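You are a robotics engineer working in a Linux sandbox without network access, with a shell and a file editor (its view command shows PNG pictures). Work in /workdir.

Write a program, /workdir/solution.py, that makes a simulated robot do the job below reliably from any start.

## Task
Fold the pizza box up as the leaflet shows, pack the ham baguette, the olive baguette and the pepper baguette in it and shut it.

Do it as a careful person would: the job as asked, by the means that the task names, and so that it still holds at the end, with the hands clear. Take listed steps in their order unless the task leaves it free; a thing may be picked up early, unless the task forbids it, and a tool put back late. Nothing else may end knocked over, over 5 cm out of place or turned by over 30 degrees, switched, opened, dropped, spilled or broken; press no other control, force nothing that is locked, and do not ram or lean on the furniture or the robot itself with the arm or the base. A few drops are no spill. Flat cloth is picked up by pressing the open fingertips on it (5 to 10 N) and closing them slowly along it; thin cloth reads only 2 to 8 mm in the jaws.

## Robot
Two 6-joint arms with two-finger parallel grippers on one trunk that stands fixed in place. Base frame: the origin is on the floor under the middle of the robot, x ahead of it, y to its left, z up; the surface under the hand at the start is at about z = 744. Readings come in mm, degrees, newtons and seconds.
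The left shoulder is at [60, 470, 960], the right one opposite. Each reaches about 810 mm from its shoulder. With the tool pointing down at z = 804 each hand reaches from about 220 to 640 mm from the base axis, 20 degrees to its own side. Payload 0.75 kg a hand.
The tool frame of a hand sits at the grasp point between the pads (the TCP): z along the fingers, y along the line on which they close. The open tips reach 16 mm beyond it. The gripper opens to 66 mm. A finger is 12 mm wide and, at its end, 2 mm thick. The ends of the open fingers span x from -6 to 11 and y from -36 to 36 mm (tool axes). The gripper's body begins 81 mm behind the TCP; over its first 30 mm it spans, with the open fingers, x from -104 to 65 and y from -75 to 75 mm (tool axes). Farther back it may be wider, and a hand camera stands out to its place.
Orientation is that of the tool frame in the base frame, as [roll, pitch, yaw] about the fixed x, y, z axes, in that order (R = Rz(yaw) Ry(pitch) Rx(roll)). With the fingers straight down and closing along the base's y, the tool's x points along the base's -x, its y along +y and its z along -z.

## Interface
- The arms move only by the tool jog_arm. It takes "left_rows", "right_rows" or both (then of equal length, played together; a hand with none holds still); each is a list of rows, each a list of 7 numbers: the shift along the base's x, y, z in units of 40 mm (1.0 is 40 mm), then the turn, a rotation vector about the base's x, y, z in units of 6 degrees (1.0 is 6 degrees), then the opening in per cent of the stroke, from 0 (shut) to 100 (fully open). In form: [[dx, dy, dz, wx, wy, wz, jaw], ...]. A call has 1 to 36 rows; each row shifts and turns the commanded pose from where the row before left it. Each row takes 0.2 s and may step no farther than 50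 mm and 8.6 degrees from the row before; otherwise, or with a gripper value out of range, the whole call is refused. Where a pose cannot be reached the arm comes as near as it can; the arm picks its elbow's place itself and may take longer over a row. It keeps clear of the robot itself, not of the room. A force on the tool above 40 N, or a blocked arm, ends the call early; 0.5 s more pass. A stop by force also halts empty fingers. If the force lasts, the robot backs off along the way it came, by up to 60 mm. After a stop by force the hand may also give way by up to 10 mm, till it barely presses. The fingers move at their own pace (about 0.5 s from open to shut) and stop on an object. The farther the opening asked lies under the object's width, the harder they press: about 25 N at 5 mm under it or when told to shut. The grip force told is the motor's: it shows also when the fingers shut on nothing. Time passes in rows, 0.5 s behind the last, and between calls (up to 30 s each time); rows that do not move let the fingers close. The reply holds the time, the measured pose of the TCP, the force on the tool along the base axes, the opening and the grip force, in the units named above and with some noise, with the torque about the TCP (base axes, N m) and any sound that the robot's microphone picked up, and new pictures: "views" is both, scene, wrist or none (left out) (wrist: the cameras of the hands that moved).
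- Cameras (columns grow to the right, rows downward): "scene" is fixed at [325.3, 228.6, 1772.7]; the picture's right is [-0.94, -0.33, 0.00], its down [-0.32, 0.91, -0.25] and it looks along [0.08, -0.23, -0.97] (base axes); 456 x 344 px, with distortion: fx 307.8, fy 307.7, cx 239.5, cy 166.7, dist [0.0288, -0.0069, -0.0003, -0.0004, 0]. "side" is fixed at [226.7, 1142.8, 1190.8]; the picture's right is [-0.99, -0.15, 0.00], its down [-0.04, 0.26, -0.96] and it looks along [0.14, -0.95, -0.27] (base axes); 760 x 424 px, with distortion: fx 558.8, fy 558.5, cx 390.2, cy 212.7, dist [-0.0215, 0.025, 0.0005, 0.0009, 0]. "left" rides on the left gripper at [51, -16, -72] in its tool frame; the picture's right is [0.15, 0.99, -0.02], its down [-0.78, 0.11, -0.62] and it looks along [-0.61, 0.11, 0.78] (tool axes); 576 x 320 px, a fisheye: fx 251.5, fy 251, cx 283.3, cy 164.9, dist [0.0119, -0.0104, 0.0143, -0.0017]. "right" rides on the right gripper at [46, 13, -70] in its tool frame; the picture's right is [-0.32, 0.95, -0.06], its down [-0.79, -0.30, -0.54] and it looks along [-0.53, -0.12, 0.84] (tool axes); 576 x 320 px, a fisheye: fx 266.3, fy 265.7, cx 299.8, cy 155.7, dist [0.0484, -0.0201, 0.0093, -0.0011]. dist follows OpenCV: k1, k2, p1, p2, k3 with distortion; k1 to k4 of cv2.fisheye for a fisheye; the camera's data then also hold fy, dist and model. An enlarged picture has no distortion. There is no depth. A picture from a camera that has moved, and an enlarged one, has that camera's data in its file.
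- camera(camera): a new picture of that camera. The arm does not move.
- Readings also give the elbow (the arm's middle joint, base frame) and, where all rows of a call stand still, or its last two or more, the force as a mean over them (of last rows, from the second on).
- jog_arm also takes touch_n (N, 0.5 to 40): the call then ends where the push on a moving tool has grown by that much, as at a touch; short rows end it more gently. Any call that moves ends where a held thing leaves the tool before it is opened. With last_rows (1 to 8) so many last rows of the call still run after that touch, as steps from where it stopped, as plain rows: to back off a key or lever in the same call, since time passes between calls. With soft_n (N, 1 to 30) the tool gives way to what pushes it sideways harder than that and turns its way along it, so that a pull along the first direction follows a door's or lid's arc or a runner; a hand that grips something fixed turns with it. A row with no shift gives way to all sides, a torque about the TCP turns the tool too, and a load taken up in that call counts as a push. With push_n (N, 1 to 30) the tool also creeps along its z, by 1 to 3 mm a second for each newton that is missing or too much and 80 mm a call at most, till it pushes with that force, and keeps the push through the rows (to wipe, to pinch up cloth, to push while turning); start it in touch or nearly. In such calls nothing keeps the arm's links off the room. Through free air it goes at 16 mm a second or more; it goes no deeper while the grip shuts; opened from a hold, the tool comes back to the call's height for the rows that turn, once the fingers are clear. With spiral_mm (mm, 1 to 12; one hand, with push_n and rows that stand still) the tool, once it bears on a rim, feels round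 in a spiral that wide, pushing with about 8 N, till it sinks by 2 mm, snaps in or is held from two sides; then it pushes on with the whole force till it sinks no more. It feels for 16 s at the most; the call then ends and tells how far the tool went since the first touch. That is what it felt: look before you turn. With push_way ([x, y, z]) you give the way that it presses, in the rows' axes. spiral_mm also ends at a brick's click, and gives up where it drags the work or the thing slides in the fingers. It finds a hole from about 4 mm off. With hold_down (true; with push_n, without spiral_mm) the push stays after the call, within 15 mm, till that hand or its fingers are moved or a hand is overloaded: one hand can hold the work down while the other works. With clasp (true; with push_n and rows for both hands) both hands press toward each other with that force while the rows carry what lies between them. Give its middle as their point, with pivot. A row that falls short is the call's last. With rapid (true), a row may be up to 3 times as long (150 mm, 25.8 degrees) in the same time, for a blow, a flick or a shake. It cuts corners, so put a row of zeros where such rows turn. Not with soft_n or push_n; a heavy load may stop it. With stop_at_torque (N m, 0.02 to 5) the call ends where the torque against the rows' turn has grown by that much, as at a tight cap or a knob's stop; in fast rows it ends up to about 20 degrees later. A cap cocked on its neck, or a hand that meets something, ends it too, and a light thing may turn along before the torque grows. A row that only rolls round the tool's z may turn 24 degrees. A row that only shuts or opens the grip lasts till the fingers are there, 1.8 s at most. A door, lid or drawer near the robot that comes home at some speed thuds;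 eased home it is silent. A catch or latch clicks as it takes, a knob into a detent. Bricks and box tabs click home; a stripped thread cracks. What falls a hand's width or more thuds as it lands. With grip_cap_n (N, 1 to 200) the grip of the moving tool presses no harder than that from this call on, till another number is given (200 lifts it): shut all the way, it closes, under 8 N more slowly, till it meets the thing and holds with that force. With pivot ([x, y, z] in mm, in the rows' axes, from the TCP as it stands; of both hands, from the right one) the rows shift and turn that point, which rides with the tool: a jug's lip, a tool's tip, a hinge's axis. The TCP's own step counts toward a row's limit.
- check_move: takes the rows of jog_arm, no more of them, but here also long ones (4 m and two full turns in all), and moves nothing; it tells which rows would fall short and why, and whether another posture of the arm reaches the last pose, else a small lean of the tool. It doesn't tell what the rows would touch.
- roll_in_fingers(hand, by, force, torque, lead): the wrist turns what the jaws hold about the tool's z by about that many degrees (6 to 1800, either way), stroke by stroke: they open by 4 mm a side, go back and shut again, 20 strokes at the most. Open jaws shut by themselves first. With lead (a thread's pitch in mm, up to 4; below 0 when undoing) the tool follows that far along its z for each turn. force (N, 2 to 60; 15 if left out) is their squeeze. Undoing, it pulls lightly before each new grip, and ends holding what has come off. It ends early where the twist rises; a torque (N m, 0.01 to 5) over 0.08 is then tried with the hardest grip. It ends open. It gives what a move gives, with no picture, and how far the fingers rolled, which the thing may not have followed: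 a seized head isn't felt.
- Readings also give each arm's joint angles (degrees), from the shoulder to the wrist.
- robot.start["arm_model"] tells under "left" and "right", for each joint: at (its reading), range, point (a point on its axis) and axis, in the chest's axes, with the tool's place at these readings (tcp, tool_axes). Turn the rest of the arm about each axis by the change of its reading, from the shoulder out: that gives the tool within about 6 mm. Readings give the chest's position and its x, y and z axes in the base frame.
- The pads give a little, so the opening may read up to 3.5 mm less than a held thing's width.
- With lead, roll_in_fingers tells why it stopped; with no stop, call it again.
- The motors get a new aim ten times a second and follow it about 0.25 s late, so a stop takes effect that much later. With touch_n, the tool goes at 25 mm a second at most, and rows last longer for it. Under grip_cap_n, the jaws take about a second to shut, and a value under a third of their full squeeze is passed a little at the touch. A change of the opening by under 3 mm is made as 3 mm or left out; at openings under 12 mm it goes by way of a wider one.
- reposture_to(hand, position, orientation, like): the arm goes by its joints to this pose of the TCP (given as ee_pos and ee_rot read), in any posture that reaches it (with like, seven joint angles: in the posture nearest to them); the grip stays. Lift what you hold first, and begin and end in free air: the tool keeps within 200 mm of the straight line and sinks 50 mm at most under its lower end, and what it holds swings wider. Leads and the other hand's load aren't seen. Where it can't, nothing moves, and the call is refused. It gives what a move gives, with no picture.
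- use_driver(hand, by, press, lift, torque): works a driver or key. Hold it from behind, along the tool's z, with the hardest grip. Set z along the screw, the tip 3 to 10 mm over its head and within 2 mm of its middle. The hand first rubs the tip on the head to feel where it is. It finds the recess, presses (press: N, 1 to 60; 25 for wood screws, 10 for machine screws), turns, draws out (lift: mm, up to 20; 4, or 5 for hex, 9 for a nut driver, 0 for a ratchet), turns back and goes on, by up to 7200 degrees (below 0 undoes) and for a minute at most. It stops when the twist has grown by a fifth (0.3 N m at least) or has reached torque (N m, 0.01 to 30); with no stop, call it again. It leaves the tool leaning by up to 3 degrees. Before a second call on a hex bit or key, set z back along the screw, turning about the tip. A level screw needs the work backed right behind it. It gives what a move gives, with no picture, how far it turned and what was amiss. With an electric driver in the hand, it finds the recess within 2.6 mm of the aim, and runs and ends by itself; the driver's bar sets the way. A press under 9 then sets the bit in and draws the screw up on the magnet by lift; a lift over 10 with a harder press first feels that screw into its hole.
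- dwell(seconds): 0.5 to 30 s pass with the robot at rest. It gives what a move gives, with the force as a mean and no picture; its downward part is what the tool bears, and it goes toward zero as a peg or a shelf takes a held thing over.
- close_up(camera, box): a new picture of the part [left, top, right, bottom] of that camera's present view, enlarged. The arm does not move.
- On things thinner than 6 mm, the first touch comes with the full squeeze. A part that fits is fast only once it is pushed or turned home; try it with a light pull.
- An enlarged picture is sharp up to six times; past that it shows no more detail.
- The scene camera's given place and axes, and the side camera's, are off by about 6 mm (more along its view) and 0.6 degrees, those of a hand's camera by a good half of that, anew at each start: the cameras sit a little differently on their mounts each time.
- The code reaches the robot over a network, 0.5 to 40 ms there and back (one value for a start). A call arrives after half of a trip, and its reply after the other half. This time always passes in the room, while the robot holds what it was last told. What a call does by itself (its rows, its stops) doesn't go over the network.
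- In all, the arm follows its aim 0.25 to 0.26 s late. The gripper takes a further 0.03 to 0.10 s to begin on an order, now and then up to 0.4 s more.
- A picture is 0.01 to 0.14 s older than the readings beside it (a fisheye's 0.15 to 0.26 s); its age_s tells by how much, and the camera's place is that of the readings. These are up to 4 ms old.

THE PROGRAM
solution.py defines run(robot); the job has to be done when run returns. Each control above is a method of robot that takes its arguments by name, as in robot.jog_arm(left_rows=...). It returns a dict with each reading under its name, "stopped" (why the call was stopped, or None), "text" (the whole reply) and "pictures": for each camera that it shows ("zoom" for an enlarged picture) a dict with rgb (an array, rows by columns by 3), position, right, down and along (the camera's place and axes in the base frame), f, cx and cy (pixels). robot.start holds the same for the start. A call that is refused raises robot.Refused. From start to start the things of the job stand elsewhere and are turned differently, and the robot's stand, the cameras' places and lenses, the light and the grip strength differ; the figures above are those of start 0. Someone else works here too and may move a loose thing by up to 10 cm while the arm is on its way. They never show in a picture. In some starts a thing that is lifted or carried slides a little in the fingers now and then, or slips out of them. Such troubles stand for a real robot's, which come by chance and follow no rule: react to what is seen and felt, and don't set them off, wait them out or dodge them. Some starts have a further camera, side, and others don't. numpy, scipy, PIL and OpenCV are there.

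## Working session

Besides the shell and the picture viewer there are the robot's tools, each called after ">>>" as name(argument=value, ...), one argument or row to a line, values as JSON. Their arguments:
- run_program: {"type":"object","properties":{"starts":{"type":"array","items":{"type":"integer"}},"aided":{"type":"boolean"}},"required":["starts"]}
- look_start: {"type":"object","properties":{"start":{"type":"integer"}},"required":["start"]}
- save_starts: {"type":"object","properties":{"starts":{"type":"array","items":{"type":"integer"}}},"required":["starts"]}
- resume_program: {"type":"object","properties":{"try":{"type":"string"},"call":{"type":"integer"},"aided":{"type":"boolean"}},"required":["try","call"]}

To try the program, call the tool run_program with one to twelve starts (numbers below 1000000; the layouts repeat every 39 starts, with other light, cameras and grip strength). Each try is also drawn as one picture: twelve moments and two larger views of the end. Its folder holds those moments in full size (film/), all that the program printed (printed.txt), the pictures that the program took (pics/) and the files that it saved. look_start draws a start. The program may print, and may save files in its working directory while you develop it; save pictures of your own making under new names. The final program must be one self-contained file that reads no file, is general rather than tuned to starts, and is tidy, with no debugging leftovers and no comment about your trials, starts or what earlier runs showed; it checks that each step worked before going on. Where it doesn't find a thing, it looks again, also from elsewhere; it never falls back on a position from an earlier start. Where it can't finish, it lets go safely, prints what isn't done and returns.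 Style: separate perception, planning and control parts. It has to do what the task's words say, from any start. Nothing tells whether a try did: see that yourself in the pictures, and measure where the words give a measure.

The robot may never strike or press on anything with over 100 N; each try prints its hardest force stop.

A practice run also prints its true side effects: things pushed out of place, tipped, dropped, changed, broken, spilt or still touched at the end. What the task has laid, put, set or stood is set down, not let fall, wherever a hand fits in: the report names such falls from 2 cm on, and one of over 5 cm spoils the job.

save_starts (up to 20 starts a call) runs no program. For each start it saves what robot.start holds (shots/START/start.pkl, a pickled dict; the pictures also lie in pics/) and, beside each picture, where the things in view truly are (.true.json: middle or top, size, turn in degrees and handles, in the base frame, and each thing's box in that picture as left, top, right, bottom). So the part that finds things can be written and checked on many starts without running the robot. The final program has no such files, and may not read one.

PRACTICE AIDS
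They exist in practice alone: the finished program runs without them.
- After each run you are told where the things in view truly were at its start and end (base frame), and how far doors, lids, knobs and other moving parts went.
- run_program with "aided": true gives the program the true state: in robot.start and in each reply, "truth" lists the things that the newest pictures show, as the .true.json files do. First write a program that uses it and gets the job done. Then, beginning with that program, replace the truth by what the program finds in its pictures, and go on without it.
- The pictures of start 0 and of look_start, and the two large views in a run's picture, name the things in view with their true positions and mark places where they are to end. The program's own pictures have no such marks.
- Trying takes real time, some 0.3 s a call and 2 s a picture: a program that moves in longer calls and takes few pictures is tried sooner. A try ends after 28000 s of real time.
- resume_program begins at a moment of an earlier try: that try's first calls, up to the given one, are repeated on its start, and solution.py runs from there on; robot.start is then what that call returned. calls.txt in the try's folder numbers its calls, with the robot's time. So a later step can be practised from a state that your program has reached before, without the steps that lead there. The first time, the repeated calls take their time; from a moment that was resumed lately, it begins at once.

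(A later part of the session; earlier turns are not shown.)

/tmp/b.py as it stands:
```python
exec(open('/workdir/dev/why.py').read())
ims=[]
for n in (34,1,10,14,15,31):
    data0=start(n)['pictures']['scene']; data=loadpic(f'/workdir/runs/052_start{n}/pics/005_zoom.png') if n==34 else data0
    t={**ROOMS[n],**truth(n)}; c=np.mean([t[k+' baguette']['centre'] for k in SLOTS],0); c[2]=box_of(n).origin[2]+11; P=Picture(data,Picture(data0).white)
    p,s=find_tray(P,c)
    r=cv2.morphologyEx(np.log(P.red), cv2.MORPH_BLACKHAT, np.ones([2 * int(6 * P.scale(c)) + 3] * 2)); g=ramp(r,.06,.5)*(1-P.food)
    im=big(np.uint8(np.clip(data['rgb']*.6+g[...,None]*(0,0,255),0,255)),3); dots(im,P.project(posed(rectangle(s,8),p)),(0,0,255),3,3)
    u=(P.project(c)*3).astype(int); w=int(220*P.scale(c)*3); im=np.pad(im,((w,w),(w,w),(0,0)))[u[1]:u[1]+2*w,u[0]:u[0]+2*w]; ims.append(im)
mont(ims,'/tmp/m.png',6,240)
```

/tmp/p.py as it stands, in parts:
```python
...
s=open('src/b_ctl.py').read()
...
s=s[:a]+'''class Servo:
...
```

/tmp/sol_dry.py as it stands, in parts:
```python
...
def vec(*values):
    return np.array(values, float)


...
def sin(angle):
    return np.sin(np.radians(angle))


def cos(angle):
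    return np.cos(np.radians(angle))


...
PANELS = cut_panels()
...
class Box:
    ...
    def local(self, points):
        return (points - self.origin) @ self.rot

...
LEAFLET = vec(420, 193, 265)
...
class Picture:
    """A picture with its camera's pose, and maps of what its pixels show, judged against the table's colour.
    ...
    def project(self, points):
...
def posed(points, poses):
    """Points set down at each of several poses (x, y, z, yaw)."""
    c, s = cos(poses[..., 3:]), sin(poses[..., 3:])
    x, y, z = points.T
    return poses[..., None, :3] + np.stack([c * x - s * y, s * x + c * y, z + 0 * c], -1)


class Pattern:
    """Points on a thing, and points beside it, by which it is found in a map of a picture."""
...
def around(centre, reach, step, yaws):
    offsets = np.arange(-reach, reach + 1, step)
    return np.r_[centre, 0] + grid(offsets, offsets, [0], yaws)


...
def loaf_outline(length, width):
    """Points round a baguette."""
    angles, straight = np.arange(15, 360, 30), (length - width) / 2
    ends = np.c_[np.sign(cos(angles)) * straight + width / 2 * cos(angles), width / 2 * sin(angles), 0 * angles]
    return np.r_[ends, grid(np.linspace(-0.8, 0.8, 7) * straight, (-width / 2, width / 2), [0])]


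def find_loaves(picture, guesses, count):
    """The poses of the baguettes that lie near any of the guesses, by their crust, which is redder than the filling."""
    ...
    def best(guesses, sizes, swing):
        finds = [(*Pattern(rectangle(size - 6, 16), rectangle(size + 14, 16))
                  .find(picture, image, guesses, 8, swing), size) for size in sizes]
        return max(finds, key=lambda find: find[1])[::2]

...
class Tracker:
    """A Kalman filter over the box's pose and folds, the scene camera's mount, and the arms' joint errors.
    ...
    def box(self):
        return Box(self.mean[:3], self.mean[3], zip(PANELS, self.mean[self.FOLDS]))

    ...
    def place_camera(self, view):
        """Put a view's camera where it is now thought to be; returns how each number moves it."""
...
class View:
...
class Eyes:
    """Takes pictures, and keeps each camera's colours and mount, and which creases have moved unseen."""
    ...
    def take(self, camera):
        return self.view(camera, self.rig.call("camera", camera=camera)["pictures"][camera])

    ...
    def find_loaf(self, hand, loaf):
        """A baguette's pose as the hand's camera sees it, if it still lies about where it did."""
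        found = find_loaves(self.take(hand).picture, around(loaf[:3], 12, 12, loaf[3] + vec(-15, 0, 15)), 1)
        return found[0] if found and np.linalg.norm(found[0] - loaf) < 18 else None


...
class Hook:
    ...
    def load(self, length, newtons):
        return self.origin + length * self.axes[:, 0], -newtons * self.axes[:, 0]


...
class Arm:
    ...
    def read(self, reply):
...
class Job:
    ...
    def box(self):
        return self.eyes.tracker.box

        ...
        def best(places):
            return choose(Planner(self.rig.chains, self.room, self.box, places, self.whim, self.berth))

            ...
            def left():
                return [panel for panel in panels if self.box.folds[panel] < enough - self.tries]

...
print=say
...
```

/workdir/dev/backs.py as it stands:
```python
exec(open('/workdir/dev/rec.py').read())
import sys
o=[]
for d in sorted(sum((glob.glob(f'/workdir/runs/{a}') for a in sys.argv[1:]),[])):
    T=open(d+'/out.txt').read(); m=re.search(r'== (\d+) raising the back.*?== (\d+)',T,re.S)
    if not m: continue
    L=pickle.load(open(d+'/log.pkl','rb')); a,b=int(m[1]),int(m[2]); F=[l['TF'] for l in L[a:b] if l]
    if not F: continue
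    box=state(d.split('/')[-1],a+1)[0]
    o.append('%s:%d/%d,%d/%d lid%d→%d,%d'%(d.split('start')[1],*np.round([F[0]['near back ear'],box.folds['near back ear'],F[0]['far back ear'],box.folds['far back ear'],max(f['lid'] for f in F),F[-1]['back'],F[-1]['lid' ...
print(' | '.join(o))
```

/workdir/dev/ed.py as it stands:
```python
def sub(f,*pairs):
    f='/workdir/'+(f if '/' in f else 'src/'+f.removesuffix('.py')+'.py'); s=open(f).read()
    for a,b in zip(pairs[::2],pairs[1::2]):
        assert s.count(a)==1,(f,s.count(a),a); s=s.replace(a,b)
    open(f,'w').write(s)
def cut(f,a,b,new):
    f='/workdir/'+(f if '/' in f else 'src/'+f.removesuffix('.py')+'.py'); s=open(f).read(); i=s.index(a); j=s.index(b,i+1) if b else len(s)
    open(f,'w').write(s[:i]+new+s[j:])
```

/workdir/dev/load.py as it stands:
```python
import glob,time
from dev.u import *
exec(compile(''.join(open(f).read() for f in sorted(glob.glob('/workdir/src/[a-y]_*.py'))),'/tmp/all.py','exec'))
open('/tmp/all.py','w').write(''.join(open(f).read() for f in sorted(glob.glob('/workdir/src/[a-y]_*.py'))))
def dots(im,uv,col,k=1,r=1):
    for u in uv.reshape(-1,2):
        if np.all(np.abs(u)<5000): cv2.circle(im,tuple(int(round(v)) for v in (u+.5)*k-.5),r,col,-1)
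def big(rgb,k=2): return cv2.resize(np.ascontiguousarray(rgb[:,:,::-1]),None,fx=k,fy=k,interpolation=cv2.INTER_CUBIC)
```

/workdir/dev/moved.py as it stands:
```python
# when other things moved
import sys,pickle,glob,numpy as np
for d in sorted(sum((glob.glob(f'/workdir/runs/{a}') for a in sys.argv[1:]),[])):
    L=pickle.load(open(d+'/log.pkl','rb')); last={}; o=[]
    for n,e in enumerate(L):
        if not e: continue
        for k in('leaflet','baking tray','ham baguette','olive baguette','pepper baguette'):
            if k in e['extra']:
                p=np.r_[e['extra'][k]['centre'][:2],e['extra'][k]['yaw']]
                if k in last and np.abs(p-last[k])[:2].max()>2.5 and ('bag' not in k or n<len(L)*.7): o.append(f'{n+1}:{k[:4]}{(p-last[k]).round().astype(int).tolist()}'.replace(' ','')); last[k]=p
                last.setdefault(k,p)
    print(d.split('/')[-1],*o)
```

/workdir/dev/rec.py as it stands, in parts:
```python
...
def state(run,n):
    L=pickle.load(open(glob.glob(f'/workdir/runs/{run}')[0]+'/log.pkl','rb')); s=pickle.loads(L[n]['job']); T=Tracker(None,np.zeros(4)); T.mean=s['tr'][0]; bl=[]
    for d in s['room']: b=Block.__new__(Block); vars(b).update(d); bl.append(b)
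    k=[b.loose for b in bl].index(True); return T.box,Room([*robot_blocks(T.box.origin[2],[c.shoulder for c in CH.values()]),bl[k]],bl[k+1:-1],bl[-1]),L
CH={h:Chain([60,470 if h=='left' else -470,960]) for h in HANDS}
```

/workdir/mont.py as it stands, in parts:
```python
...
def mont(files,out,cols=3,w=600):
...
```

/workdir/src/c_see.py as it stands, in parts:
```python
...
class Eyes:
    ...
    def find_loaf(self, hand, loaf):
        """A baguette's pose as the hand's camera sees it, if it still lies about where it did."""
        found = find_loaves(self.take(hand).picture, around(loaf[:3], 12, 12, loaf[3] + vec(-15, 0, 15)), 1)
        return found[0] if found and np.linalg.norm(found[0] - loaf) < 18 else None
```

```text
truly, at the start (base frame, mm): pizza box middle [357.0, -84.0, 748.0], turned -165.0 degrees; ham baguette middle [400.0, 281.0, 761.0], turned -175.0 degrees; pizza box inside top [358.0, -86.0, 750.0], turned -165.0 degrees; olive baguette middle [343.0, 227.0, 761.0], turned -16.0 degrees; pepper baguette middle [448.0, 360.0, 761.0], turned 153.0 degrees; baking tray middle [391.0, 289.0, 752.0], turned -35.0 degrees; pizza box right side middle [245.0, -114.0, 748.0], turned to 0.0 degrees (shut 90.0, open 0.0); pizza box right front ear middle [214.0, 5.0, 748.0], turned to -0.0 degrees (shut 90.0, open 0.0); pizza box front wall middle [326.0, 32.0, 748.0], turned to -0.0 degrees (shut 90.0, open 0.0); pizza box wall top middle [319.0, 59.0, 748.0], turned to -0.0 degrees (shut 90.0, open 0.0); pizza box inner wall middle [313.0, 85.0, 748.0], turned to 0.0 degrees (shut 90.0, open 0.0); pizza box right back ear middle [276.0, -230.0, 748.0], turned to 0.0 degrees (shut 90.0, open 0.0); pizza box back wall middle [388.0, -201.0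, 748.0], turned to -0.0 degrees (shut 90.0, open 0.0); pizza box left side middle [469.0, -55.0, 748.0], turned to 0.0 degrees (shut 90.0, open 0.0); pizza box left front ear middle [438.0, 63.0, 748.0], turned to -0.0 degrees (shut 90.0, open 0.0); pizza box left back ear middle [499.0, -171.0, 748.0], turned to 0.0 degrees (shut 90.0, open 0.0)
truly, at the end (base frame, mm): pizza box middle [329.0, -21.0, 748.0], turned -169.0 degrees; ham baguette middle [318.0, 32.0, 760.0], turned -171.0 degrees; pizza box inside top [329.0, -23.0, 750.0], turned -169.0 degrees; olive baguette middle [325.0, -23.0, 760.0], turned 11.0 degrees; pepper baguette middle [339.0, -82.0, 760.0], turned -170.0 degrees; baking tray middle [392.0, 289.0, 752.0], turned -35.0 degrees; pizza box back wall middle [348.0, -117.0, 772.0], turned to 87.5 degrees (shut 90.0, open 0.0); pizza box left back ear middle [411.0, -100.0, 772.0], turned to 89.4 degrees (shut 90.0, open 0.0); pizza box right back ear middle [284.0, -125.0, 772.0], turned to 89.4 degrees (shut 90.0, open 0.0); pizza box left front ear middle [372.0, 83.0, 773.0], turned to 89.6 degrees (shut 90.0, open 0.0); pizza box wall top middle [311.0, 71.0, 797.0], turned to 80.9 degrees (shut 90.0, open 0.0); pizza box front wall middle [310.0, 74.0, 772.0], turned to 89.5 degrees (shut 90.0, open 0.0); pizza box inner wall middle [312.0, 67.0, 774.0], turned to 98.1 degrees (shut 90.0, open 0.0); pizza box lid flap middle [312.0, 62.0, 771.0], turned to 85.5 degrees (shut 90.0, open 0.0); pizza box lid middle [330.0, -28.0, 793.0], turned to 94.3 degrees (shut 90.0, open 0.0)
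truly, parts that move: pizza box right side turns from 90 (shut) to 0 (open) degrees: 0 at the start, 0 to 152.7 on the way, 89.7 at the end; pizza box right front ear turns from 90 (shut) to 0 (open) degrees: -0 at the start, -51.9 to 129.8 on the way, 89.6 at the end; pizza box front wall turns from 90 (shut) to 0 (open) degrees: -0 at the start, -0 to 91.3 on the way, 89.5 at the end; pizza box wall top turns from 90 (shut) to 0 (open) degrees: -0 at the start, -0 to 97.9 on the way, 80.9 at the end; pizza box inner wall turns from 90 (shut) to 0 (open) degrees: 0 at the start, 0 to 109 on the way, 98.1 at the end; pizza box right back ear turns from 90 (shut) to 0 (open) degrees: 0 at the start, -51.8 to 157.7 on the way, 89.4 at the end; pizza box back wall turns from 90 (shut) to 0 (open) degrees: -0 at the start, -0.5 to 90.5 on the way, 87.5 at the end; pizza box left side turns from 90 (shut) to 0 (open) degrees: 0 at the start, 0 to 147.1 on the way, 89.5 at the end

start 174: the program ran to its end; ended at 1022 s after 586 calls; force stops 0; side effects: none; picture: runs/065_start174/film.png
truly, at the start (base frame, mm): pizza box middle [443.0, -120.0, 738.0], turned -160.0 degrees; ham baguette middle [476.0, 158.0, 750.0], turned -132.0 degrees; pizza box inside top [443.0, -121.0, 740.0], turned -160.0 degrees; olive baguette middle [388.0, 191.0, 750.0], turned -99.0 degrees; pepper baguette middle [545.0, 131.0, 750.0], turned -104.0 degrees; pizza box right side middle [334.0, -158.0, 738.0], turned to -0.0 degrees (shut 90.0, open 0.0); pizza box right front ear middle [293.0, -43.0, 738.0], turned to -0.0 degrees (shut 90.0, open 0.0); pizza box front wall middle [403.0, -6.0, 738.0], turned to -0.0 degrees (shut 90.0, open 0.0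); baking tray middle [471.0, 170.0, 742.0], turned 69.0 degrees; pizza box wall top middle [393.0, 20.0, 738.0], turned to 0.0 degrees (shut 90.0, open 0.0); pizza box inner wall middle [384.0, 45.0, 738.0], turned to 0.0 degrees (shut 90.0, open 0.0); pizza box right back ear middle [374.0, -272.0, 738.0], turned to 0.0 degrees (shut 90.0, open 0.0); pizza box back wall middle [483.0, -233.0, 738.0], turned to 0.0 degrees (shut 90.0, open 0.0); pizza box left side middle [552.0, -81.0, 738.0], turned to 0.0 degrees (shut 90.0, open 0.0); pizza box left front ear middle [511.0, 34.0, 738.0], turned to 0.0 degrees (shut 90.0, open 0.0); pizza box left back ear middle [592.0, -194.0, 738.0], turned to 0.0 degrees (shut 90.0, open 0.0)
truly, at the end (base frame, mm): pizza box middle [349.0, -17.0, 738.0], turned -178.0 degrees; ham baguette middle [346.0, 39.0, 749.0], turned -177.0 degrees; pizza box inside top [349.0, -19.0, 740.0], turned -178.0 degrees; olive baguette middle [347.0, -17.0, 749.0], turned -178.0 degrees; pepper baguette middle [352.0, -80.0, 749.0], turned 2.0 degrees; baking tray middle [470.0, 170.0, 742.0], turned 69.0 degrees; pizza box left back ear middle [417.0, -109.0, 762.0], turned to 89.4 degrees (shut 90.0, open 0.0); pizza box back wall middle [352.0, -115.0, 762.0], turned to 87.8 degrees (shut 90.0, open 0.0); leaflet middle [754.0, -303.0, 869.0], turned -77.0 degrees; pizza box wall top middle [346.0, 76.0, 787.0], turned to 80.6 degrees (shut 90.0, open 0.0); pizza box right back ear middle [287.0, -113.0, 762.0], turned to 89.4 degrees (shut 90.0, open 0.0); pizza box left front ear middle [408.0, 78.0, 762.0], turned to 89.6 degrees (shut 90.0, open 0.0); pizza box front wall middle [346.0, 79.0, 762.0], turned to 89.5 degrees (shut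 90.0, open 0.0); pizza box inner wall middle [346.0, 72.0, 764.0], turned to 98.4 degrees (shut 90.0, open 0.0); pizza box lid flap middle [346.0, 68.0, 763.0], turned to 86.5 degrees (shut 90.0, open 0.0); pizza box right front ear middle [283.0, 74.0, 762.0], turned to 89.6 degrees (shut 90.0, open 0.0)
truly, parts that move: pizza box right side turns from 90 (shut) to 0 (open) degrees: -0 at the start, -0 to 145.1 on the way, 89.3 at the end; pizza box right front ear turns from 90 (shut) to 0 (open) degrees: -0 at the start, -24.9 to 123.6 on the way, 89.6 at the end; pizza box front wall turns from 90 (shut) to 0 (open) degrees: -0 at the start, -0 to 90.5 on the way, 89.5 at the end; pizza box wall top turns from 90 (shut) to 0 (open) degrees: 0 at the start, 0 to 97.4 on the way, 80.6 at the end; pizza box inner wall turns from 90 (shut) to 0 (open) degrees: 0 at the start, 0 to 109.1 on the way, 98.4 at the end; pizza box right back ear turns from 90 (shut) to 0 (open) degrees: 0 at the start, -24.9 to 150.3 on the way, 89.4 at the end; pizza box back wall turns from 90 (shut) to 0 (open) degrees: 0 at the start, -1 to 90.5 on the way, 87.8 at the end; pizza box left side turns from 90 (shut) to 0 (open) degrees: 0 at the start, 0 to 159.7 on the way, 89.3 at the end

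start 175: the program ran to its end; ended at 925 s after 518 calls; force stops 0; side effects: none; picture: runs/065_start175/film.png
truly, at the start (base frame, mm): pizza box middle [315.0, 10.0, 746.0], turned -175.0 degrees; ham baguette middle [548.0, 291.0, 759.0], turned 79.0 degrees; pizza box inside top [316.0, 8.0, 748.0], turned -175.0 degrees; olive baguette middle [402.0, 313.0, 759.0], turned -116.0 degrees; pepper baguette middle [472.0, 295.0, 759.0], turned -113.0 degrees; baking tray middle [477.0, 305.0, 750.0], turned -106.0 degrees; pizza box right side middle [200.0, 0.0, 746.0], turned to 0.0 degrees (shut 90.0, open 0.0); pizza box back wall middle [325.0, -111.0, 746.0], turned to -0.0 degrees (shut 90.0, open 0.0); pizza box right back ear middle [210.0, -119.0, 746.0], turned to 0.0 degrees (shut 90.0, open 0.0); pizza box left side middle [431.0, 19.0, 746.0], turned to 0.0 degrees (shut 90.0, open 0.0); pizza box front wall middle [306.0, 130.0, 746.0], turned to -0.0 degrees (shut 90.0, open 0.0); pizza box left back ear middle [440.0, -101.0, 746.0], turned to 0.0 degrees (shut 90.0, open 0.0); pizza box right front ear middle [190.0, 122.0, 746.0], turned to -0.0 degrees (shut 90.0, open 0.0); pizza box wall top middle [304.0, 157.0, 746.0], turned to -0.0 degrees (shut 90.0, open 0.0); pizza box inner wall middle [301.0, 184.0, 746.0], turned to 0.0 degrees (shut 90.0, open 0.0); pizza box lid middle [335.0, -226.0, 746.0], turned to 0.0 degrees (shut 90.0, open 0.0)
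truly, at the end (base frame, mm): pizza box middle [329.0, 37.0, 746.0], turned -172.0 degrees; ham baguette middle [323.0, 91.0, 758.0], turned 7.0 degrees; pizza box inside top [329.0, 35.0, 748.0], turned -172.0 degrees; olive baguette middle [325.0, 33.0, 758.0], turned -172.0 degrees; pepper baguette middle [336.0, -26.0, 758.0], turned -173.0 degrees; baking tray middle [477.0, 305.0, 750.0], turned -106.0 degrees; pizza box left front ear middle [379.0, 138.0, 771.0], turned to 89.6 degrees (shut 90.0, open 0.0); pizza box wall top middle [316.0, 130.0, 795.0], turned to 80.7 degrees (shut 90.0, open 0.0); pizza box front wall middle [316.0, 133.0, 770.0], turned to 89.5 degrees (shut 90.0, open 0.0); pizza box lid flap middle [318.0, 122.0, 776.0], turned to 87.8 degrees (shut 90.0, open 0.0); pizza box inner wall middle [317.0, 126.0, 772.0], turned to 98.4 degrees (shut 90.0, open 0.0); pizza box right front ear middle [254.0, 121.0, 771.0], turned to 89.6 degrees (shut 90.0, open 0.0); pizza box back wall middle [342.0, -60.0, 770.0], turned to 87.6 degrees (shut 90.0, open 0.0); pizza box left lid wing middle [414.0, 45.0, 776.0], turned to 94.6 degrees (shut 90.0, open 0.0); pizza box left back ear middle [406.0, -47.0, 771.0], turned to 89.4 degrees (shut 90.0, open 0.0); pizza box left side middle [420.0, 49.0, 770.0], turned to 89.1 degrees (shut 90.0, open 0.0)
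truly, parts that move: pizza box right side turns from 90 (shut) to 0 (open) degrees: 0 at the start, 0 to 147.5 on the way, 89.1 at the end; pizza box back wall turns from 90 (shut) to 0 (open) degrees: -0 at the start, -0.6 to 90.5 on the way, 87.6 at the end; pizza box right back ear turns from 90 (shut) to 0 (open) degrees: 0 at the start, -30.9 to 141 on the way, 89.4 at the end; pizza box left side turns from 90 (shut) to 0 (open) degrees: 0 at the start, 0 to 155.7 on the way, 89.1 at the end; pizza box front wall turns from 90 (shut) to 0 (open) degrees: -0 at the start, -0 to 91 on the way, 89.5 at the end; pizza box left back ear turns from 90 (shut) to 0 (open) degrees: 0 at the start, -60.2 to 147.2 on the way, 89.4 at the end; pizza box right front ear turns from 90 (shut) to 0 (open) degrees: -0 at the start, -30.9 to 136.8 on the way, 89.6 at the end; pizza box wall top turns from 90 (shut) to 0 (open) degrees: -0 at the start, -0 to 98.5 on the way, 80.7 at the end
```

```bash
cd /workdir; ./sum '065*' | cut -c1-220; ./py dev/backs.py '065*' | tail -14 | cut -c1-200; ls runs/065_start175/film | tail -5; cat mont.py
```

```text
065_start159
  [52 raising sides] 118:s56/80; !the box is not as it was; DONE
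065_start161 DONE
065_start163 DONE
065_start165
  [138 turning front ears] #180r the forc; !stopped in row 31 (right hand): the force on;
  [399 creasing wings] near wing 76/92(4);
  [461 turning flap] near wing 76/95(4); DONE
065_start166
  [387 creasing wings] back 50/37(44);
  [491 packing pepper] #496l the forc; !stopped in row 1 (left hand): the force on t; DONE
065_start167 DONE
065_start169 DONE
065_start170
  [51 raising sides] #104l the forc; !stopped in row 5 (left hand): the force on t; DONE
065_start172
  [0 finding things] 6:l15/15; DONE
065_start174
  [456 turning flap] near wing 80/94(4); DONE
065_start175 DONE
065_start187
  [401 creasing wings] far wing 60/70(6); DONE
159:93/93,85/85 lid12→34,9 | 161:90/89,82/84 lid12→35,7 | 163:81/82,83/86 lid12→34,8 | 165:96/98,82/86 lid12→34,8 | 166:86/88,88/89 lid12→35,7 | 167:85/87,82/84 lid12→35,-1 | 169:91/91,84/86 lid12→35,
07_446s.png
08_623s.png
09_735s.png
10_824s.png
11_925s.png
import sys,cv2,numpy as np
def mont(files,out,cols=3,w=600):
    ims=[]
    for f in files:
        im=cv2.imread(f) if isinstance(f,str) else f
        im=cv2.resize(im,(w,int(im.shape[0]*w/im.shape[1])),interpolation=cv2.INTER_CUBIC if w>im.shape[1] else cv2.INTER_AREA)
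        if isinstance(f,str): cv2.putText(im,f.split('/')[-1],(4,14),0,0.45,(0,255,255),1)
        ims.append(im)
    h=max(i.shape[0] for i in ims)
    ims=[np.pad(i,((0,h-i.shape[0]),(0,0),(0,0))) for i in ims]
    while len(ims)%cols: ims.append(ims[0]*0)
    cv2.imwrite(out,np.vstack([np.hstack(ims[r:r+cols]) for r in range(0,len(ims),cols)]))
if __name__=='__main__':
    mont(sys.argv[4:],sys.argv[1],int(sys.argv[2]),int(sys.argv[3]))
```

```bash
cd /workdir && cat > dev/ends.py <<'E'
exec(open('/workdir/dev/rec.py').read())
import sys
from mont import mont
ims=[]
for d in sorted(glob.glob('/workdir/runs/'+sys.argv[1])):
    try:
        L=pickle.load(open(d+'/log.pkl','rb')); T=L[-1]['TF']; s=pickle.loads(L[-1]['job'])['tr'][0][4:19]; b=dict(zip(PANELS,s))
        print(d[-12:],*(f'{k} {T[k]:.1f}' for k in('back','lid','flap','far wing','near wing','near back ear','far back ear')),f"sum {T['back']+T['lid']:.1f} seen {b['back']+b['lid']:.1f}")
    except FileNotFoundError: pass
    im=cv2.imread(d+'/film.png'); ims.append(im)
print(im.shape)
E
./py dev/ends.py '065*'
```

```text
065_start159 back 87.5 lid 93.8 flap 85.9 far wing 93.1 near wing 90.1 near back ear 89.7 far back ear 89.4 sum 181.3 seen 181.5
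065_start161 back 88.1 lid 93.3 flap 86.5 far wing 95.2 near wing 92.3 near back ear 89.5 far back ear 89.4 sum 181.4 seen 178.7
065_start163 back 89.9 lid 90.2 flap 90.0 far wing 87.7 near wing 94.8 near back ear 89.6 far back ear 89.6 sum 180.1 seen 177.9
065_start165 back 89.8 lid 91.7 flap 88.5 far wing 91.5 near wing 94.8 near back ear 93.0 far back ear 89.6 sum 181.5 seen 179.4
065_start166 back 87.5 lid 93.9 flap 85.9 far wing 94.4 near wing 90.8 near back ear 89.6 far back ear 89.4 sum 181.4 seen 177.9
065_start167 back 90.0 lid 90.8 flap 89.5 far wing 91.1 near wing 94.7 near back ear 89.6 far back ear 89.6 sum 180.8 seen 178.6
065_start169 back 89.9 lid 91.7 flap 88.5 far wing 95.1 near wing 91.0 near back ear 89.6 far back ear 89.6 sum 181.6 seen 177.2
065_start170 back 87.8 lid 93.1 flap 86.7 far wing 91.9 near wing 94.1 near back ear 92.4 far back ear 89.6 sum 180.9 seen 179.1
065_start172 back 87.5 lid 94.3 flap 85.5 far wing 89.6 near wing 91.5 near back ear 89.4 far back ear 89.4 sum 181.8 seen 181.9
065_start174 back 87.8 lid 93.3 flap 86.5 far wing 90.2 near wing 94.0 near back ear 89.4 far back ear 89.4 sum 181.1 seen 181.0
065_start175 back 87.6 lid 91.8 flap 87.8 far wing 94.6 near wing 94.8 near back ear 89.4 far back ear 89.4 sum 179.4 seen 181.4
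065_start187 back 87.8 lid 93.2 flap 86.6 far wing 95.7 near wing 94.5 near back ear 89.4 far back ear 89.4 sum 181.0 seen 181.0
(1000, 1280, 3)
```

View /workdir/runs/065_start175/film.png

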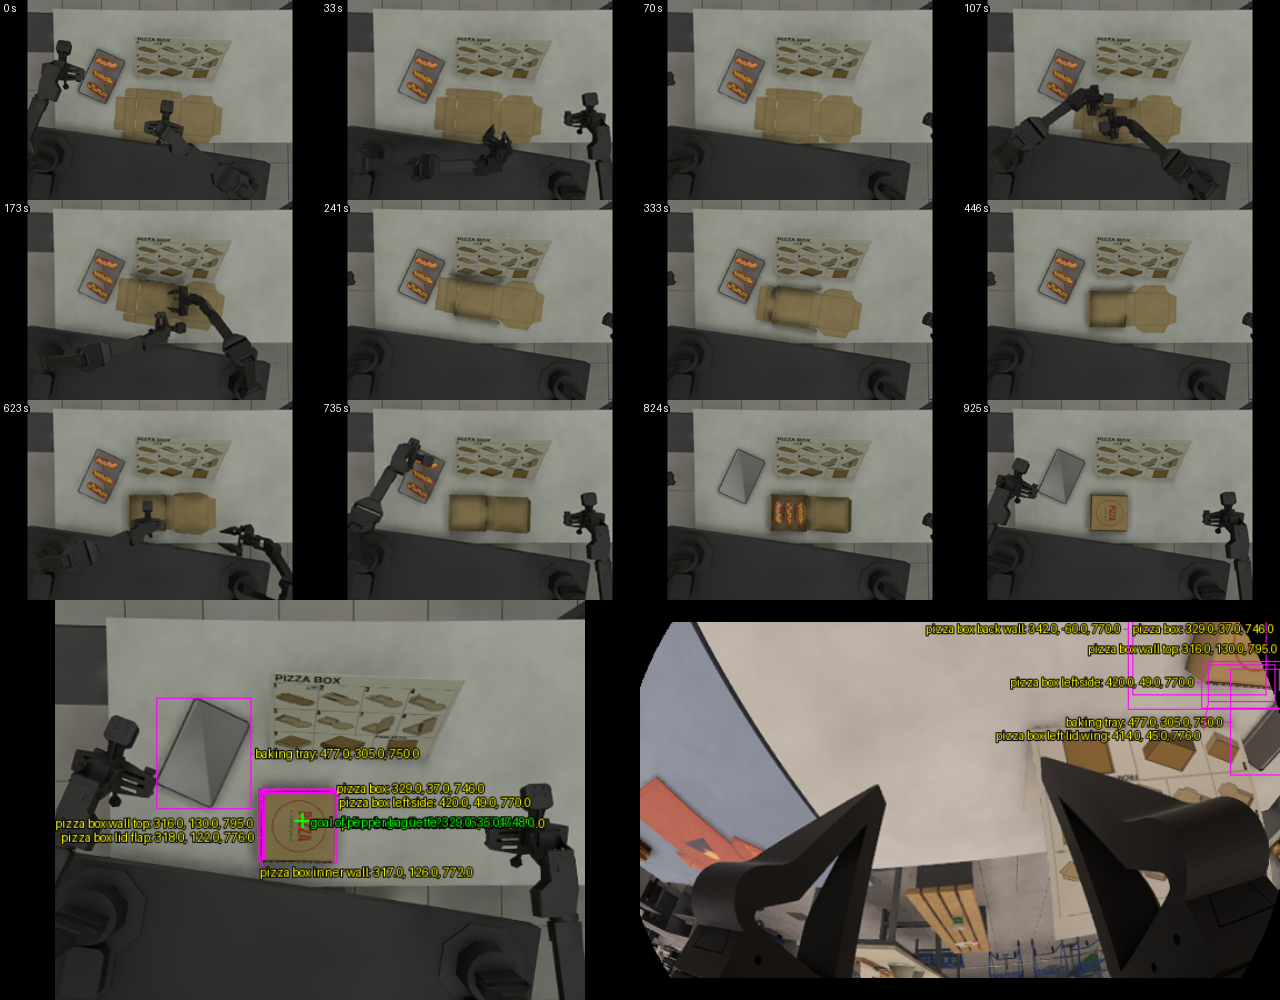

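```bash
cd /workdir && cat > dev/stop.py <<'E'
exec(open('/workdir/dev/rec.py').read())
import sys
np.set_printoptions(precision=0,suppress=True,linewidth=200)
for a in sys.argv[1:]:
    run,n,h=a.split(':'); n=int(n); h={'l':'left','r':'right'}[h]; box,room,L=state(run,n-1); print(a,'box',box.origin,round(box.yaw))
    for i in range(n-4,n):
        r=L[i]; s=r['st'][h]
        if r['name']=='jog_arm': print(' ',i+1,len(r['kw'].get(h+'_rows',[])),'q',s['q'],'tip',box.local(s['pose'][0]),'aim',box.local(s['aim'][0]),'z',(s['pose'][1][:,2]@box.rot*100),'push',s['push'],'F',np.array(r[h+'_contact_force']),'w',r[h+'_grip_width'])
E
./py dev/stop.py 065_start166:496:l 065_start165:180:r 065_start170:104:l; grep -A14 "packing the pepper" runs/065_start166/out.txt | head -20| cut -c1-170; grep -B8 "# 180" runs/065_start165/out.txt | cut -c1-170
```

```text
065_start166:496:l box [291. -44. 742.] 3
  495 16 q [-34.  42.  83. -23.  44.  70.] tip [190. 151.  29.] aim [180. 155.   7.] z [  2. -36. -93.] push [0. 0. 0.] F [-11.  12.  22.] w 60.2
  496 3 q [-35.  42.  82. -23.  44.  69.] tip [190. 147.  29.] aim [180. 155.   7.] z [  2. -36. -93.] push [0. 0. 0.] F [ 7. -4.  5.] w 51.4
065_start165:180:r box [378. -71. 737.] 11
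  178 5 q [ 34.  36. 105.  47.  35.  79.] tip [  0. -66.   5.] aim [  0. -66.   3.] z [  4.  47. -88.] push [ 0.  0. -6.] F [-8. -9. 14.] w 64.6
  179 1 q [ 34.  37. 105.  48.  35.  79.] tip [  1. -66.   5.] aim [  0. -66.   5.] z [  4.  47. -88.] push [ -0.  -0. -22.] F [ 0. -1. 20.] w 64.6
  180 33 q [ 34.  37. 105.  48.  35.  78.] tip [  0. -65.   5.] aim [  0. -66.   5.] z [  3.  47. -88.] push [ -0.  -0. -22.] F [ 0. -0.  2.] w 64.6
065_start170:104:l box [ 401. -133.  746.] -19
  101 8 q [-70.  55.  59.  17.  61.  20.] tip [-116.   42.   10.] aim [-114.   39.    9.] z [ 26.   7. -96.] push [ 0.  0. -5.] F [-8. 23. 15.] w 65.9
  102 3 q [-70.  56.  56.  16.  63.  21.] tip [-107.   41.   10.] aim [-109.   39.   10.] z [ 26.   7. -96.] push [17. -6. -3.] F [-18.  22.   8.] w 65.9
  103 12 q [-65.  45.  82.   5.  29.  31.] tip [-108.   41.   13.] aim [-107.   39.   12.] z [ 32. -28. -91.] push [17. -6. -2.] F [-10.  -2.   3.] w 66.1
  104 6 q [-64.  45.  81.  -2.  29.  44.] tip [-107.   37.   13.] aim [-105.   32.   12.] z [ 28. -32. -91.] push [17. -6. -2.] F [-1.  4.  5.] w 65.9
== 491 packing the pepper baguette
 plan for_packing P=1 0.3s 1.2 [291. -44.] 3 left sc1.0
494 loaf [-3.  -4.9  0.  -0.5]
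  # 496 ['stopped in row 1 (left hand): the force on the tool passed its limit at 40 N (the readings are from after the stop); the commanded pose is now the measured one'
Trouble in packing the pepper baguette: stopped in row 1 (left hand): the force on the tool passed its limit at 40 N (the readings are from after the stop); the commanded
501 see True s179/179 d -2 1 -1 -0 near back ear:91/86
503 room 4s -4,-0,0 0,-2,0 151 h-2,1,0 o-2,1,0 p-2,2,2
 plan for_packing P=1 0.3s 1.3 [291. -44.] 3 left sc1.3
506 loaf [-1.9  0.8  0.   0.5]
508 end t879 box=293,-45,3 | 2 3 -1 w43 g3 p0
509 end t883  | -0 2 -2 w41 g5 p0
512 see True s140/140 l27/31 d -2 0 -1 0 near back ear:91/86 near wing:94/91
513 end t887 box=293,-46,3 | -0 0 4 w41 g5 p0
516 see True s179/179 d -2 0 -1 -0 near back ear:91/86
518 room 4s -4,-0,0 -1,-3,-0 158 h-2,2,1 o-2,1,1 p-1,1,1
== 518 shutting the box
 plan in_turn P=1 0.1s 3.6 [291. -43.] 3 left sc0.0 sc0.5 sc0.0
520 see True s177/177 d -2 1 -1 -0 near back ear:91/86
522 room 4s -5,-0,0 -1,-3,-0 158 h-2,2,1 o-2,1,1 p-1,1,1
 plan far front ear P=1 0.0s None
158 see True s199/219 d -0 2 0 0 far back ear:-24/-33
160 room 4s 1,6,-0 -2,-3,1 177 h2,1,-0 o0,-1,-0 p0,2,0
 plan far front ear P=613 2.1s 2.7 [375. -71.] 11 left sc0.1 [111. 120.] hold [ 25. -66.] [0.2 0.6]
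164 see True s142/156 r66/70 d 0 3 0 -0 far back ear:-24/-33
171 see True s232/248 r68/68 d 1 2 0 0 far back ear:-25/-33
 plan far front ear P=1 0.6s 0.9 [378. -71.] 11 left sc0.1 [111. 120.] hold [  0. -66.] [0.  0.5]
176 see True s211/225 l108/127 r18/19 d 1 2 0 0 far back ear:-25/-33
  # 180 ['stopped in row 31 (right hand): the force on the tool passed its limit at 40 N (the readings are from after the stop); the commanded pose is now the measured on
```

```bash
cd /workdir && cat > /tmp/a.py <<'E'
exec(open('/workdir/dev/rec.py').read())
from mont import mont
np.set_printoptions(precision=1,suppress=True,linewidth=200)
box,room,L=state('065_start166',495)
for i in (490,493,494,495,496,497,502,505,507):
    t={x['name']:x for x in L[i].get('truth',[])}; print(i+1,L[i]['name'],{k:v for k,v in t.get('pepper baguette',{}).items() if k not in('name','box')},L[i]['st']['left']['pose'][0],L[i]['st']['left']['aim'][0])
print(L[502]['extra']['baking tray']); print(L[494]['st']['left']['pose'][1],L[494]['st']['left']['aim'][1])
print(open('/workdir/runs/065_start166/calls.txt').read().split('\n')[492:496])
f=sorted(glob.glob('/workdir/runs/065_start166/pics/*left.png')); print(f[-12:])
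E
./py /tmp/a.py | cut -c1-330
```

```text
491 close_up {'centre': [468.0, 124.0, 758.0], 'size': [119.0, 42.0, 20.0], 'yaw': -90.0, 'tilt': 0, 'foot_top_z': [748.0, 768.0]} [ 414.1  565.  1019. ] [ 411.9  563.5 1018.1]
494 camera {'centre': [437.0, 126.0, 758.0], 'size': [119.0, 42.0, 20.0], 'yaw': -90.0, 'tilt': 0, 'foot_top_z': [748.0, 768.0]} [464.4 198.6 806.4] [464.6 198.2 808.2]
495 jog_arm {'centre': [444.0, 115.0, 757.0], 'size': [119.0, 42.0, 20.0], 'yaw': -90.0, 'tilt': 0, 'foot_top_z': [747.0, 767.0]} [472.7 115.7 770.4] [463.4 120.  748.9]
496 jog_arm {'centre': [449.0, 112.0, 757.0], 'size': [119.0, 42.0, 20.0], 'yaw': -90.0, 'tilt': 0, 'foot_top_z': [747.0, 767.0]} [473.4 112.6 771.1] [463.4 120.  748.9]
497 jog_arm {'centre': [445.0, 111.0, 757.0], 'size': [119.0, 42.0, 20.0], 'yaw': -84.0, 'tilt': 0, 'foot_top_z': [747.0, 767.0]} [474.3 113.  772.1] [473.4 112.6 771.1]
498 check_move {'centre': [445.0, 111.0, 757.0], 'size': [119.0, 42.0, 20.0], 'yaw': -84.0, 'tilt': 0, 'foot_top_z': [747.0, 767.0]} [474.3 113.  772.1] [473.4 112.6 771.1]
503 close_up {'centre': [444.0, 111.0, 758.0], 'size': [119.0, 42.0, 20.0], 'yaw': -84.0, 'tilt': 0, 'foot_top_z': [747.0, 768.0]} [ 407.9  564.7 1014.4] [ 411.6  563.9 1018.6]
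506 camera {'centre': [444.0, 111.0, 758.0], 'size': [119.0, 42.0, 20.0], 'yaw': -84.0, 'tilt': 0, 'foot_top_z': [747.0, 768.0]} [449.1  60.9 828.2] [448.9  62.9 828.9]
508 jog_arm {'centre': [445.0, 112.0, 758.0], 'size': [119.0, 42.0, 20.0], 'yaw': -83.0, 'tilt': 0, 'foot_top_z': [747.0, 768.0]} [441.9 116.6 747.9] [440.5 113.3 748.9]
{'name': 'baking tray', 'centre': [384.0, 152.0, 749.0], 'size': [153.0, 251.0, 12.0], 'yaw': 70.0, 'tilt': 0, 'foot_top_z': [743.0, 755.0]}
[[-0.   1.   0. ]
 [ 0.9  0.  -0.4]
 [-0.4  0.  -0.9]] [[-0.   1.   0. ]
 [ 0.9  0.  -0.3]
 [-0.3  0.  -0.9]]
['493 844.4 s dwell', '494 844.4 s camera', '495 848.2 s jog_arm', '496 849.4 s jog_arm']
['/workdir/runs/065_start166/pics/486_left.png', '/workdir/runs/065_start166/pics/506_left.png', '/workdir/runs/065_start166/pics/512_left.png', '/workdir/runs/065_start166/pics/522_left.png', '/workdir/runs/065_start166/pics/528_left.png', '/workdir/runs/065_start166/pics/537_left.png', '/workdir/runs/065_start166/pics/549_left
```

```bash
cd /workdir && cat > /tmp/e.py <<'E'
exec(open('/workdir/dev/ed.py').read())
sub('c_see','''        found = find_loaves(self.take(hand).picture, around(loaf[:3], 12, 12, loaf[3] + vec(-15, 0, 15)), 1)
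        return found[0] if found and np.linalg.norm(found[0] - loaf) < 18 else None''',
'''        found = find_loaves(self.take(hand).picture, around(loaf[:3], 96, 12, loaf[3] + np.arange(-45, 46, 15)), 3)
        return next((pose for pose in found if np.linalg.norm(pose - loaf) < 18), None)''')
E
python3 /tmp/e.py; cat > /tmp/a.py <<'E'
exec(open('/workdir/dev/rec.py').read())
import json,sys
np.set_printoptions(precision=1,suppress=True,linewidth=200)
SC=[]; _f=Pattern.find
def f2(s,*a): r=_f(s,*a); SC.append(r); return r
Pattern.find=f2; R=[]
for d in sorted(glob.glob('/workdir/runs/06[1245]*')):
    L=pickle.load(open(d+'/log.pkl','rb')); lines=open(d+'/out.txt').read().split('\n'); name=None
    pics=sorted(glob.glob(d+'/pics/*.png'),key=lambda f:int(f.split('/')[-1].split('_')[0])); pics=[p for p in pics if not p.split('/')[-1].startswith('000')]
    idx=[i+1 for i,r in enumerate(L[:-1]) if r['name'] in('camera','close_up')]
    if len(idx)!=len(pics): print('mismatch',d,len(idx),len(pics)); continue
    P=dict(zip(idx,pics))
    for l in lines:
        w=l.split()
        if l.startswith('==') and 'packing' in l: name=w[4]
        if len(w)>2 and w[1]=='loaf':
            n=int(w[0]); r=L[n-1]; h=r['kw']['camera']; s=pickle.loads(r['job']); loaf=s['rest']['loaves'][name]
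            cam=json.load(open(P[n][:-3]+'json')); p=Picture(dict(cam,rgb=cv2.imread(P[n])[:,:,::-1]),*s['colours'][h])
            if not s['mounts'][h]: continue
            T=Tracker(CH,np.zeros(4)); T.mean=s['tr'][0]; v=View(h,p,s['mounts'][h][0],r['st'][h]['q_read']); T.place_camera(v)
            E=Eyes.__new__(Eyes); E.take=lambda h:v; SC.clear(); g=E.find_loaf(h,loaf)
            t0,t1=(np.array(x['extra'][name+' baguette']['centre']) for x in (L[n-5],L[min(n,len(L)-1)]))
            if g is None or w[2]=='None' or np.abs(t0-t1).max()>6: print(d[-12:],n,name,'was',l,'now',None if g is None else g-loaf,'moved',t1-t0)
            else: R.append([*np.abs(g-loaf-np.array(l.split('[')[1].strip(']').split(),float)),[x[1] for x in SC if x[0] is g][0]])
R=np.array(R); print(len(R),np.percentile(R*[1,1,1,1,100],[0,5,50,95,100],axis=0))
E
./py /tmp/a.py | cut -c1-200
```

```text
/062_start65 570 pepper was 570 loaf [ 5.2 -1.1  0.  -1.9] now [ 4.5 -0.8  0.  -0.5] moved [27. 67.  0.]
064_start129 514 pepper was 514 loaf None now None moved [27. 14.  0.]
064_start130 500 olive was 500 loaf None now None moved [30.  5.  0.]
064_start130 556 pepper was 556 loaf None now None moved [0. 0. 0.]
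064_start130 578 pepper was 578 loaf None now None moved [0. 0. 0.]
064_start130 585 pepper was 585 loaf None now None moved [0. 0. 0.]
064_start130 592 pepper was 592 loaf None now None moved [0. 0. 0.]
064_start130 614 pepper was 614 loaf None now None moved [0. 0. 0.]
064_start130 621 pepper was 621 loaf None now None moved [0. 0. 0.]
064_start130 628 pepper was 628 loaf None now None moved [0. 0. 0.]
065_start166 494 pepper was 494 loaf [-3.  -4.9  0.  -0.5] now None moved [-24.  -9.  -1.]
133 [[ 0.   0.   0.   0.  41.1]
 [ 0.   0.   0.   0.  44.8]
 [ 0.4  0.4  0.   0.  56.6]
 [ 2.3  2.6  0.   1.  62.3]
 [ 7.1 10.2  0.   1.4 63.6]]
```

```bash
cd /workdir && grep -A8 "^570 loaf" runs/062_start65/out.txt | cut -c1-150; cat >> /tmp/a.py <<'E'
L=pickle.load(open('/workdir/runs/062_start65/log.pkl','rb'))
for i in range(565,573):
    t={x['name']:x for x in L[i].get('truth',[])}; print(i+1,L[i]['name'],t.get('pepper baguette',{}).get('centre'),L[i]['st']['left']['pose'][0])
E
sed -i "s/if g is None or w\[2\]=='None' or np.abs(t0-t1).max()>6: print/if g is None or w[2]=='None': continue\n            if np.abs(g-loaf-np.array(l.split('[')[1].strip(']').split(),float)).max()>4: print/" /tmp/a.py; ./py /tmp/a.py | cut -c1-200; python3 dev/moved.py '06[45]*' | cut -c1-200 | tail -20
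```

```text
570 loaf [ 5.2 -1.1  0.  -1.9]
572 end t998 box=301,-70,-6 | 2 -1 1 w0 g4 p0
Trouble in packing the pepper baguette: the jaws have missed it
577 see True s148/153 d -1 -4 -1 0 far back ear:89/86 near wing:82/92
579 room 4s -0,-8,-2 -4,-9,-0 171 h0,-4,-1 o0,-3,-0 p1,-4,0
 plan for_packing P=1 0.4s 1.6 [300. -74.] -6 left sc1.2
582 loaf [ 4.9 -1.5  0.  -0.9]
584 end t1020  | 2 -0 1 w39 g4 p0
588 see True s134/136 l12/20 d -1 -4 -1 0 far back ear:89/86 near wing:82/92
/061_start22 583 ham was 583 loaf [-3.4 -4.9  0.   1.9] now [-1.9 -0.4  0.   1.9] moved [0. 0. 0.]
064_start121 469 ham was 469 loaf [-2.6 -1.9  0.  -0.9] now [ 4.5  8.2  0.  -1.4] moved [3. 5. 0.]
064_start130 485 ham was 485 loaf [-1.5  4.5  0.  -0.9] now [ 3.   6.8  0.  -0.9] moved [1. 1. 0.]
131 [[ 0.   0.   0.   0.  41.1]
 [ 0.   0.   0.   0.  45. ]
 [ 0.4  0.4  0.   0.  57. ]
 [ 2.2  2.3  0.   1.2 62.3]
 [ 3.8  3.7  0.   1.4 63.6]]
566 camera [305.0, 92.0, 759.0] [ 410.4  563.1 1020.8]
567 close_up [305.0, 92.0, 759.0] [ 410.4  563.1 1020.8]
568 jog_arm [305.0, 92.0, 759.0] [240.5  92.6 820.7]
569 dwell [305.0, 92.0, 759.0] [240.   92.6 819.7]
570 camera [305.0, 92.0, 759.0] [240.   92.6 819.7]
571 jog_arm [332.0, 159.0, 759.0] [310.8  86.7 754.9]
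572 jog_arm [333.0, 155.0, 759.0] [313.   86.3 752.2]
573 jog_arm [333.0, 158.0, 759.0] [314.4  84.9 753.2]
064_start119
064_start121 88:ham[42,7,11] 88:oliv[17,-9,11] 88:pepp[29,-1,11] 136:baki[30,0,12] 470:baki[3,3,1]
064_start122
064_start123 524:baki[-2,3,0] 554:baki[6,-5,0]
064_start125
064_start129
064_start130 542:baki[2,3,1]
064_start134
065_start159 504:baki[0,-3,0]
065_start161
065_start163 475:baki[2,-3,0]
065_start165
065_start166 481:baki[-7,2,0]
065_start167 475:baki[-6,2,0]
065_start169
065_start170
065_start172
065_start174
065_start175
065_start187
```

```bash
cd /workdir && python3 - <<'E'
s=open('/tmp/a.py').read()
s=s[:s.index('R=np.array(R)')].replace("max()>4: print","max()>4: im=big(cv2.imread(P[n])[:,:,::-1],1); dots(im,p.project(posed(loaf_outline(122,43),g)),(0,255,0),r=2); dots(im,p.project(posed(loaf_outline(122,43),loaf+np.array(l.split('[')[1].strip(']').split(),float))),(255,0,0),r=2); IM.append(im); print").replace("SC=[];","SC=[]; IM=[];").replace('06[1245]*','06[14]_start*[12][2310]')+"\nfrom mont import mont\nmont(IM,'/tmp/m.png',3,500)\n"
open('/tmp/b.py','w').write(s.replace('06[14]_start*[12][2310]','06[14]*'))
E
./py /tmp/b.py >/dev/null
```

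```text
(no output)
```

View /tmp/m.png

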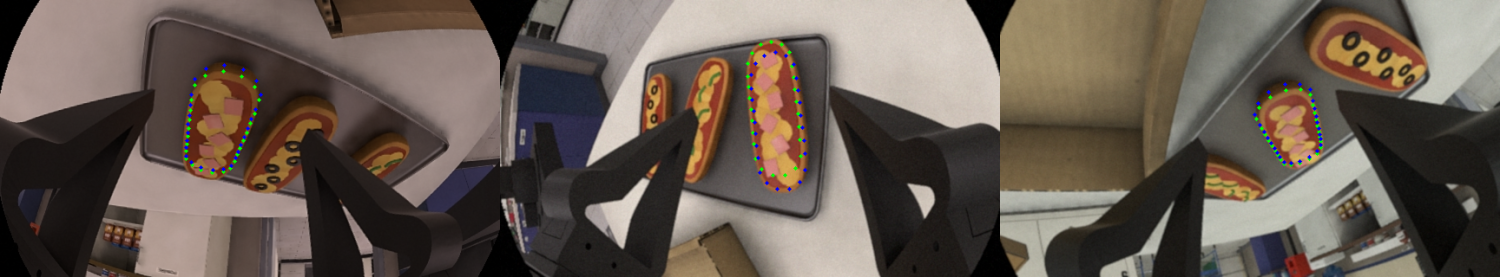

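```bash
cd /workdir && cat > /tmp/a.py <<'E'
exec(open('/workdir/dev/rec.py').read())
import json
from mont import mont
ims=[]
X,Rr=np.meshgrid(np.linspace(-210,210,336),np.linspace(300,0,240)); P=np.stack([X,Rr*cos(60)-LEAFLET[1]/2,Rr*sin(60)],-1).reshape(-1,3)
for d in sorted(glob.glob('/workdir/runs/06[245]*')):
    L=pickle.load(open(d+'/log.pkl','rb')); t=L[-1]['extra'].get('leaflet')
    if not t: continue
    W=posed(P,vec(*t['centre'][:2],t['foot_top_z'][0],t['yaw'])); best=(0,None)
    for f in glob.glob(d+'/pics/*.json'):
        c=json.load(open(f)); p=Picture.__new__(Picture); p.position,p.axes=vec(*c['position']),np.c_[c['right'],c['down'],c['along']]; p.focal,p.centre=vec(c['f'],c.get('fy',c['f'])),vec(c['cx'],c['cy']); p.fisheye,p.dist=c.get('model')=='fisheye',c.get('dist',np.zeros(5))
        if 'zoom' not in f: continue
        u=p.project(W[[0,335,-1,-336]]); 
        if u.min()<-5 or u.max()>1500: continue
        im=cv2.imread(f[:-4]+'png')
        if (u>vec(*im.shape[1::-1])+5).any(): continue
        uv=np.float32(p.project(W)).reshape(240,336,2); o=cv2.remap(im,uv,None,cv2.INTER_CUBIC); a=cv2.contourArea(np.float32(u))*((o.max(2)<50).mean()<.03)
        if a>best[0]: best=(a,o)
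    if best[0]: ims.append((best[0],np.uint8(np.clip(best[1]*(215/np.percentile(best[1],70)),0,255))))
ims.sort(key=lambda x:-x[0]); print(len(ims)); mont([i[1] for i in ims[:16]],'/tmp/m.png',4,380)
E
./py /tmp/a.py
```

```text
0Traceback (most recent call last):
  File "/tmp/a.py", line 20, in <module>
    ims.sort(key=lambda x:-x[0]); print(len(ims)); mont([i[1] for i in ims[:16]],'/tmp/m.png',4,380)
                                                   ~~~~^^^^^^^^^^^^^^^^^^^^^^^^^^^^^^^^^^^^^^^^^^^^^
  File "/workdir/mont.py", line 9, in mont
    h=max(i.shape[0] for i in ims)
ValueError: max() iterable argument is empty
```

View /tmp/m.png

```text
The path /tmp/m.png does not exist. Please provide a valid path.
```

```bash
cd /workdir && ls runs/065_start175/pics | head -8; python3 - <<'E'
import pickle
L=pickle.load(open('/workdir/runs/065_start175/log.pkl','rb')); print(L[-1]['extra'].get('leaflet'))
E
sed -i "s/if 'zoom' not in f: continue/if 'left' in f or 'right' in f or 'side' in f: continue/; s/np.linspace(300,0,240)/np.linspace(280,0,220)/; s/reshape(240,336,2)/reshape(220,336,2)/" /tmp/a.py; ./py /tmp/a.py
```

```text
000_left.json
000_left.png
000_right.json
000_right.png
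000_scene.json
000_scene.png
000_side.json
000_side.png
{'name': 'leaflet', 'centre': [628.0, -63.0, 877.0], 'size': [420.0, 193.0, 265.0], 'yaw': -83.0, 'tilt': 0, 'foot_top_z': [745.0, 1010.0]}
19
```

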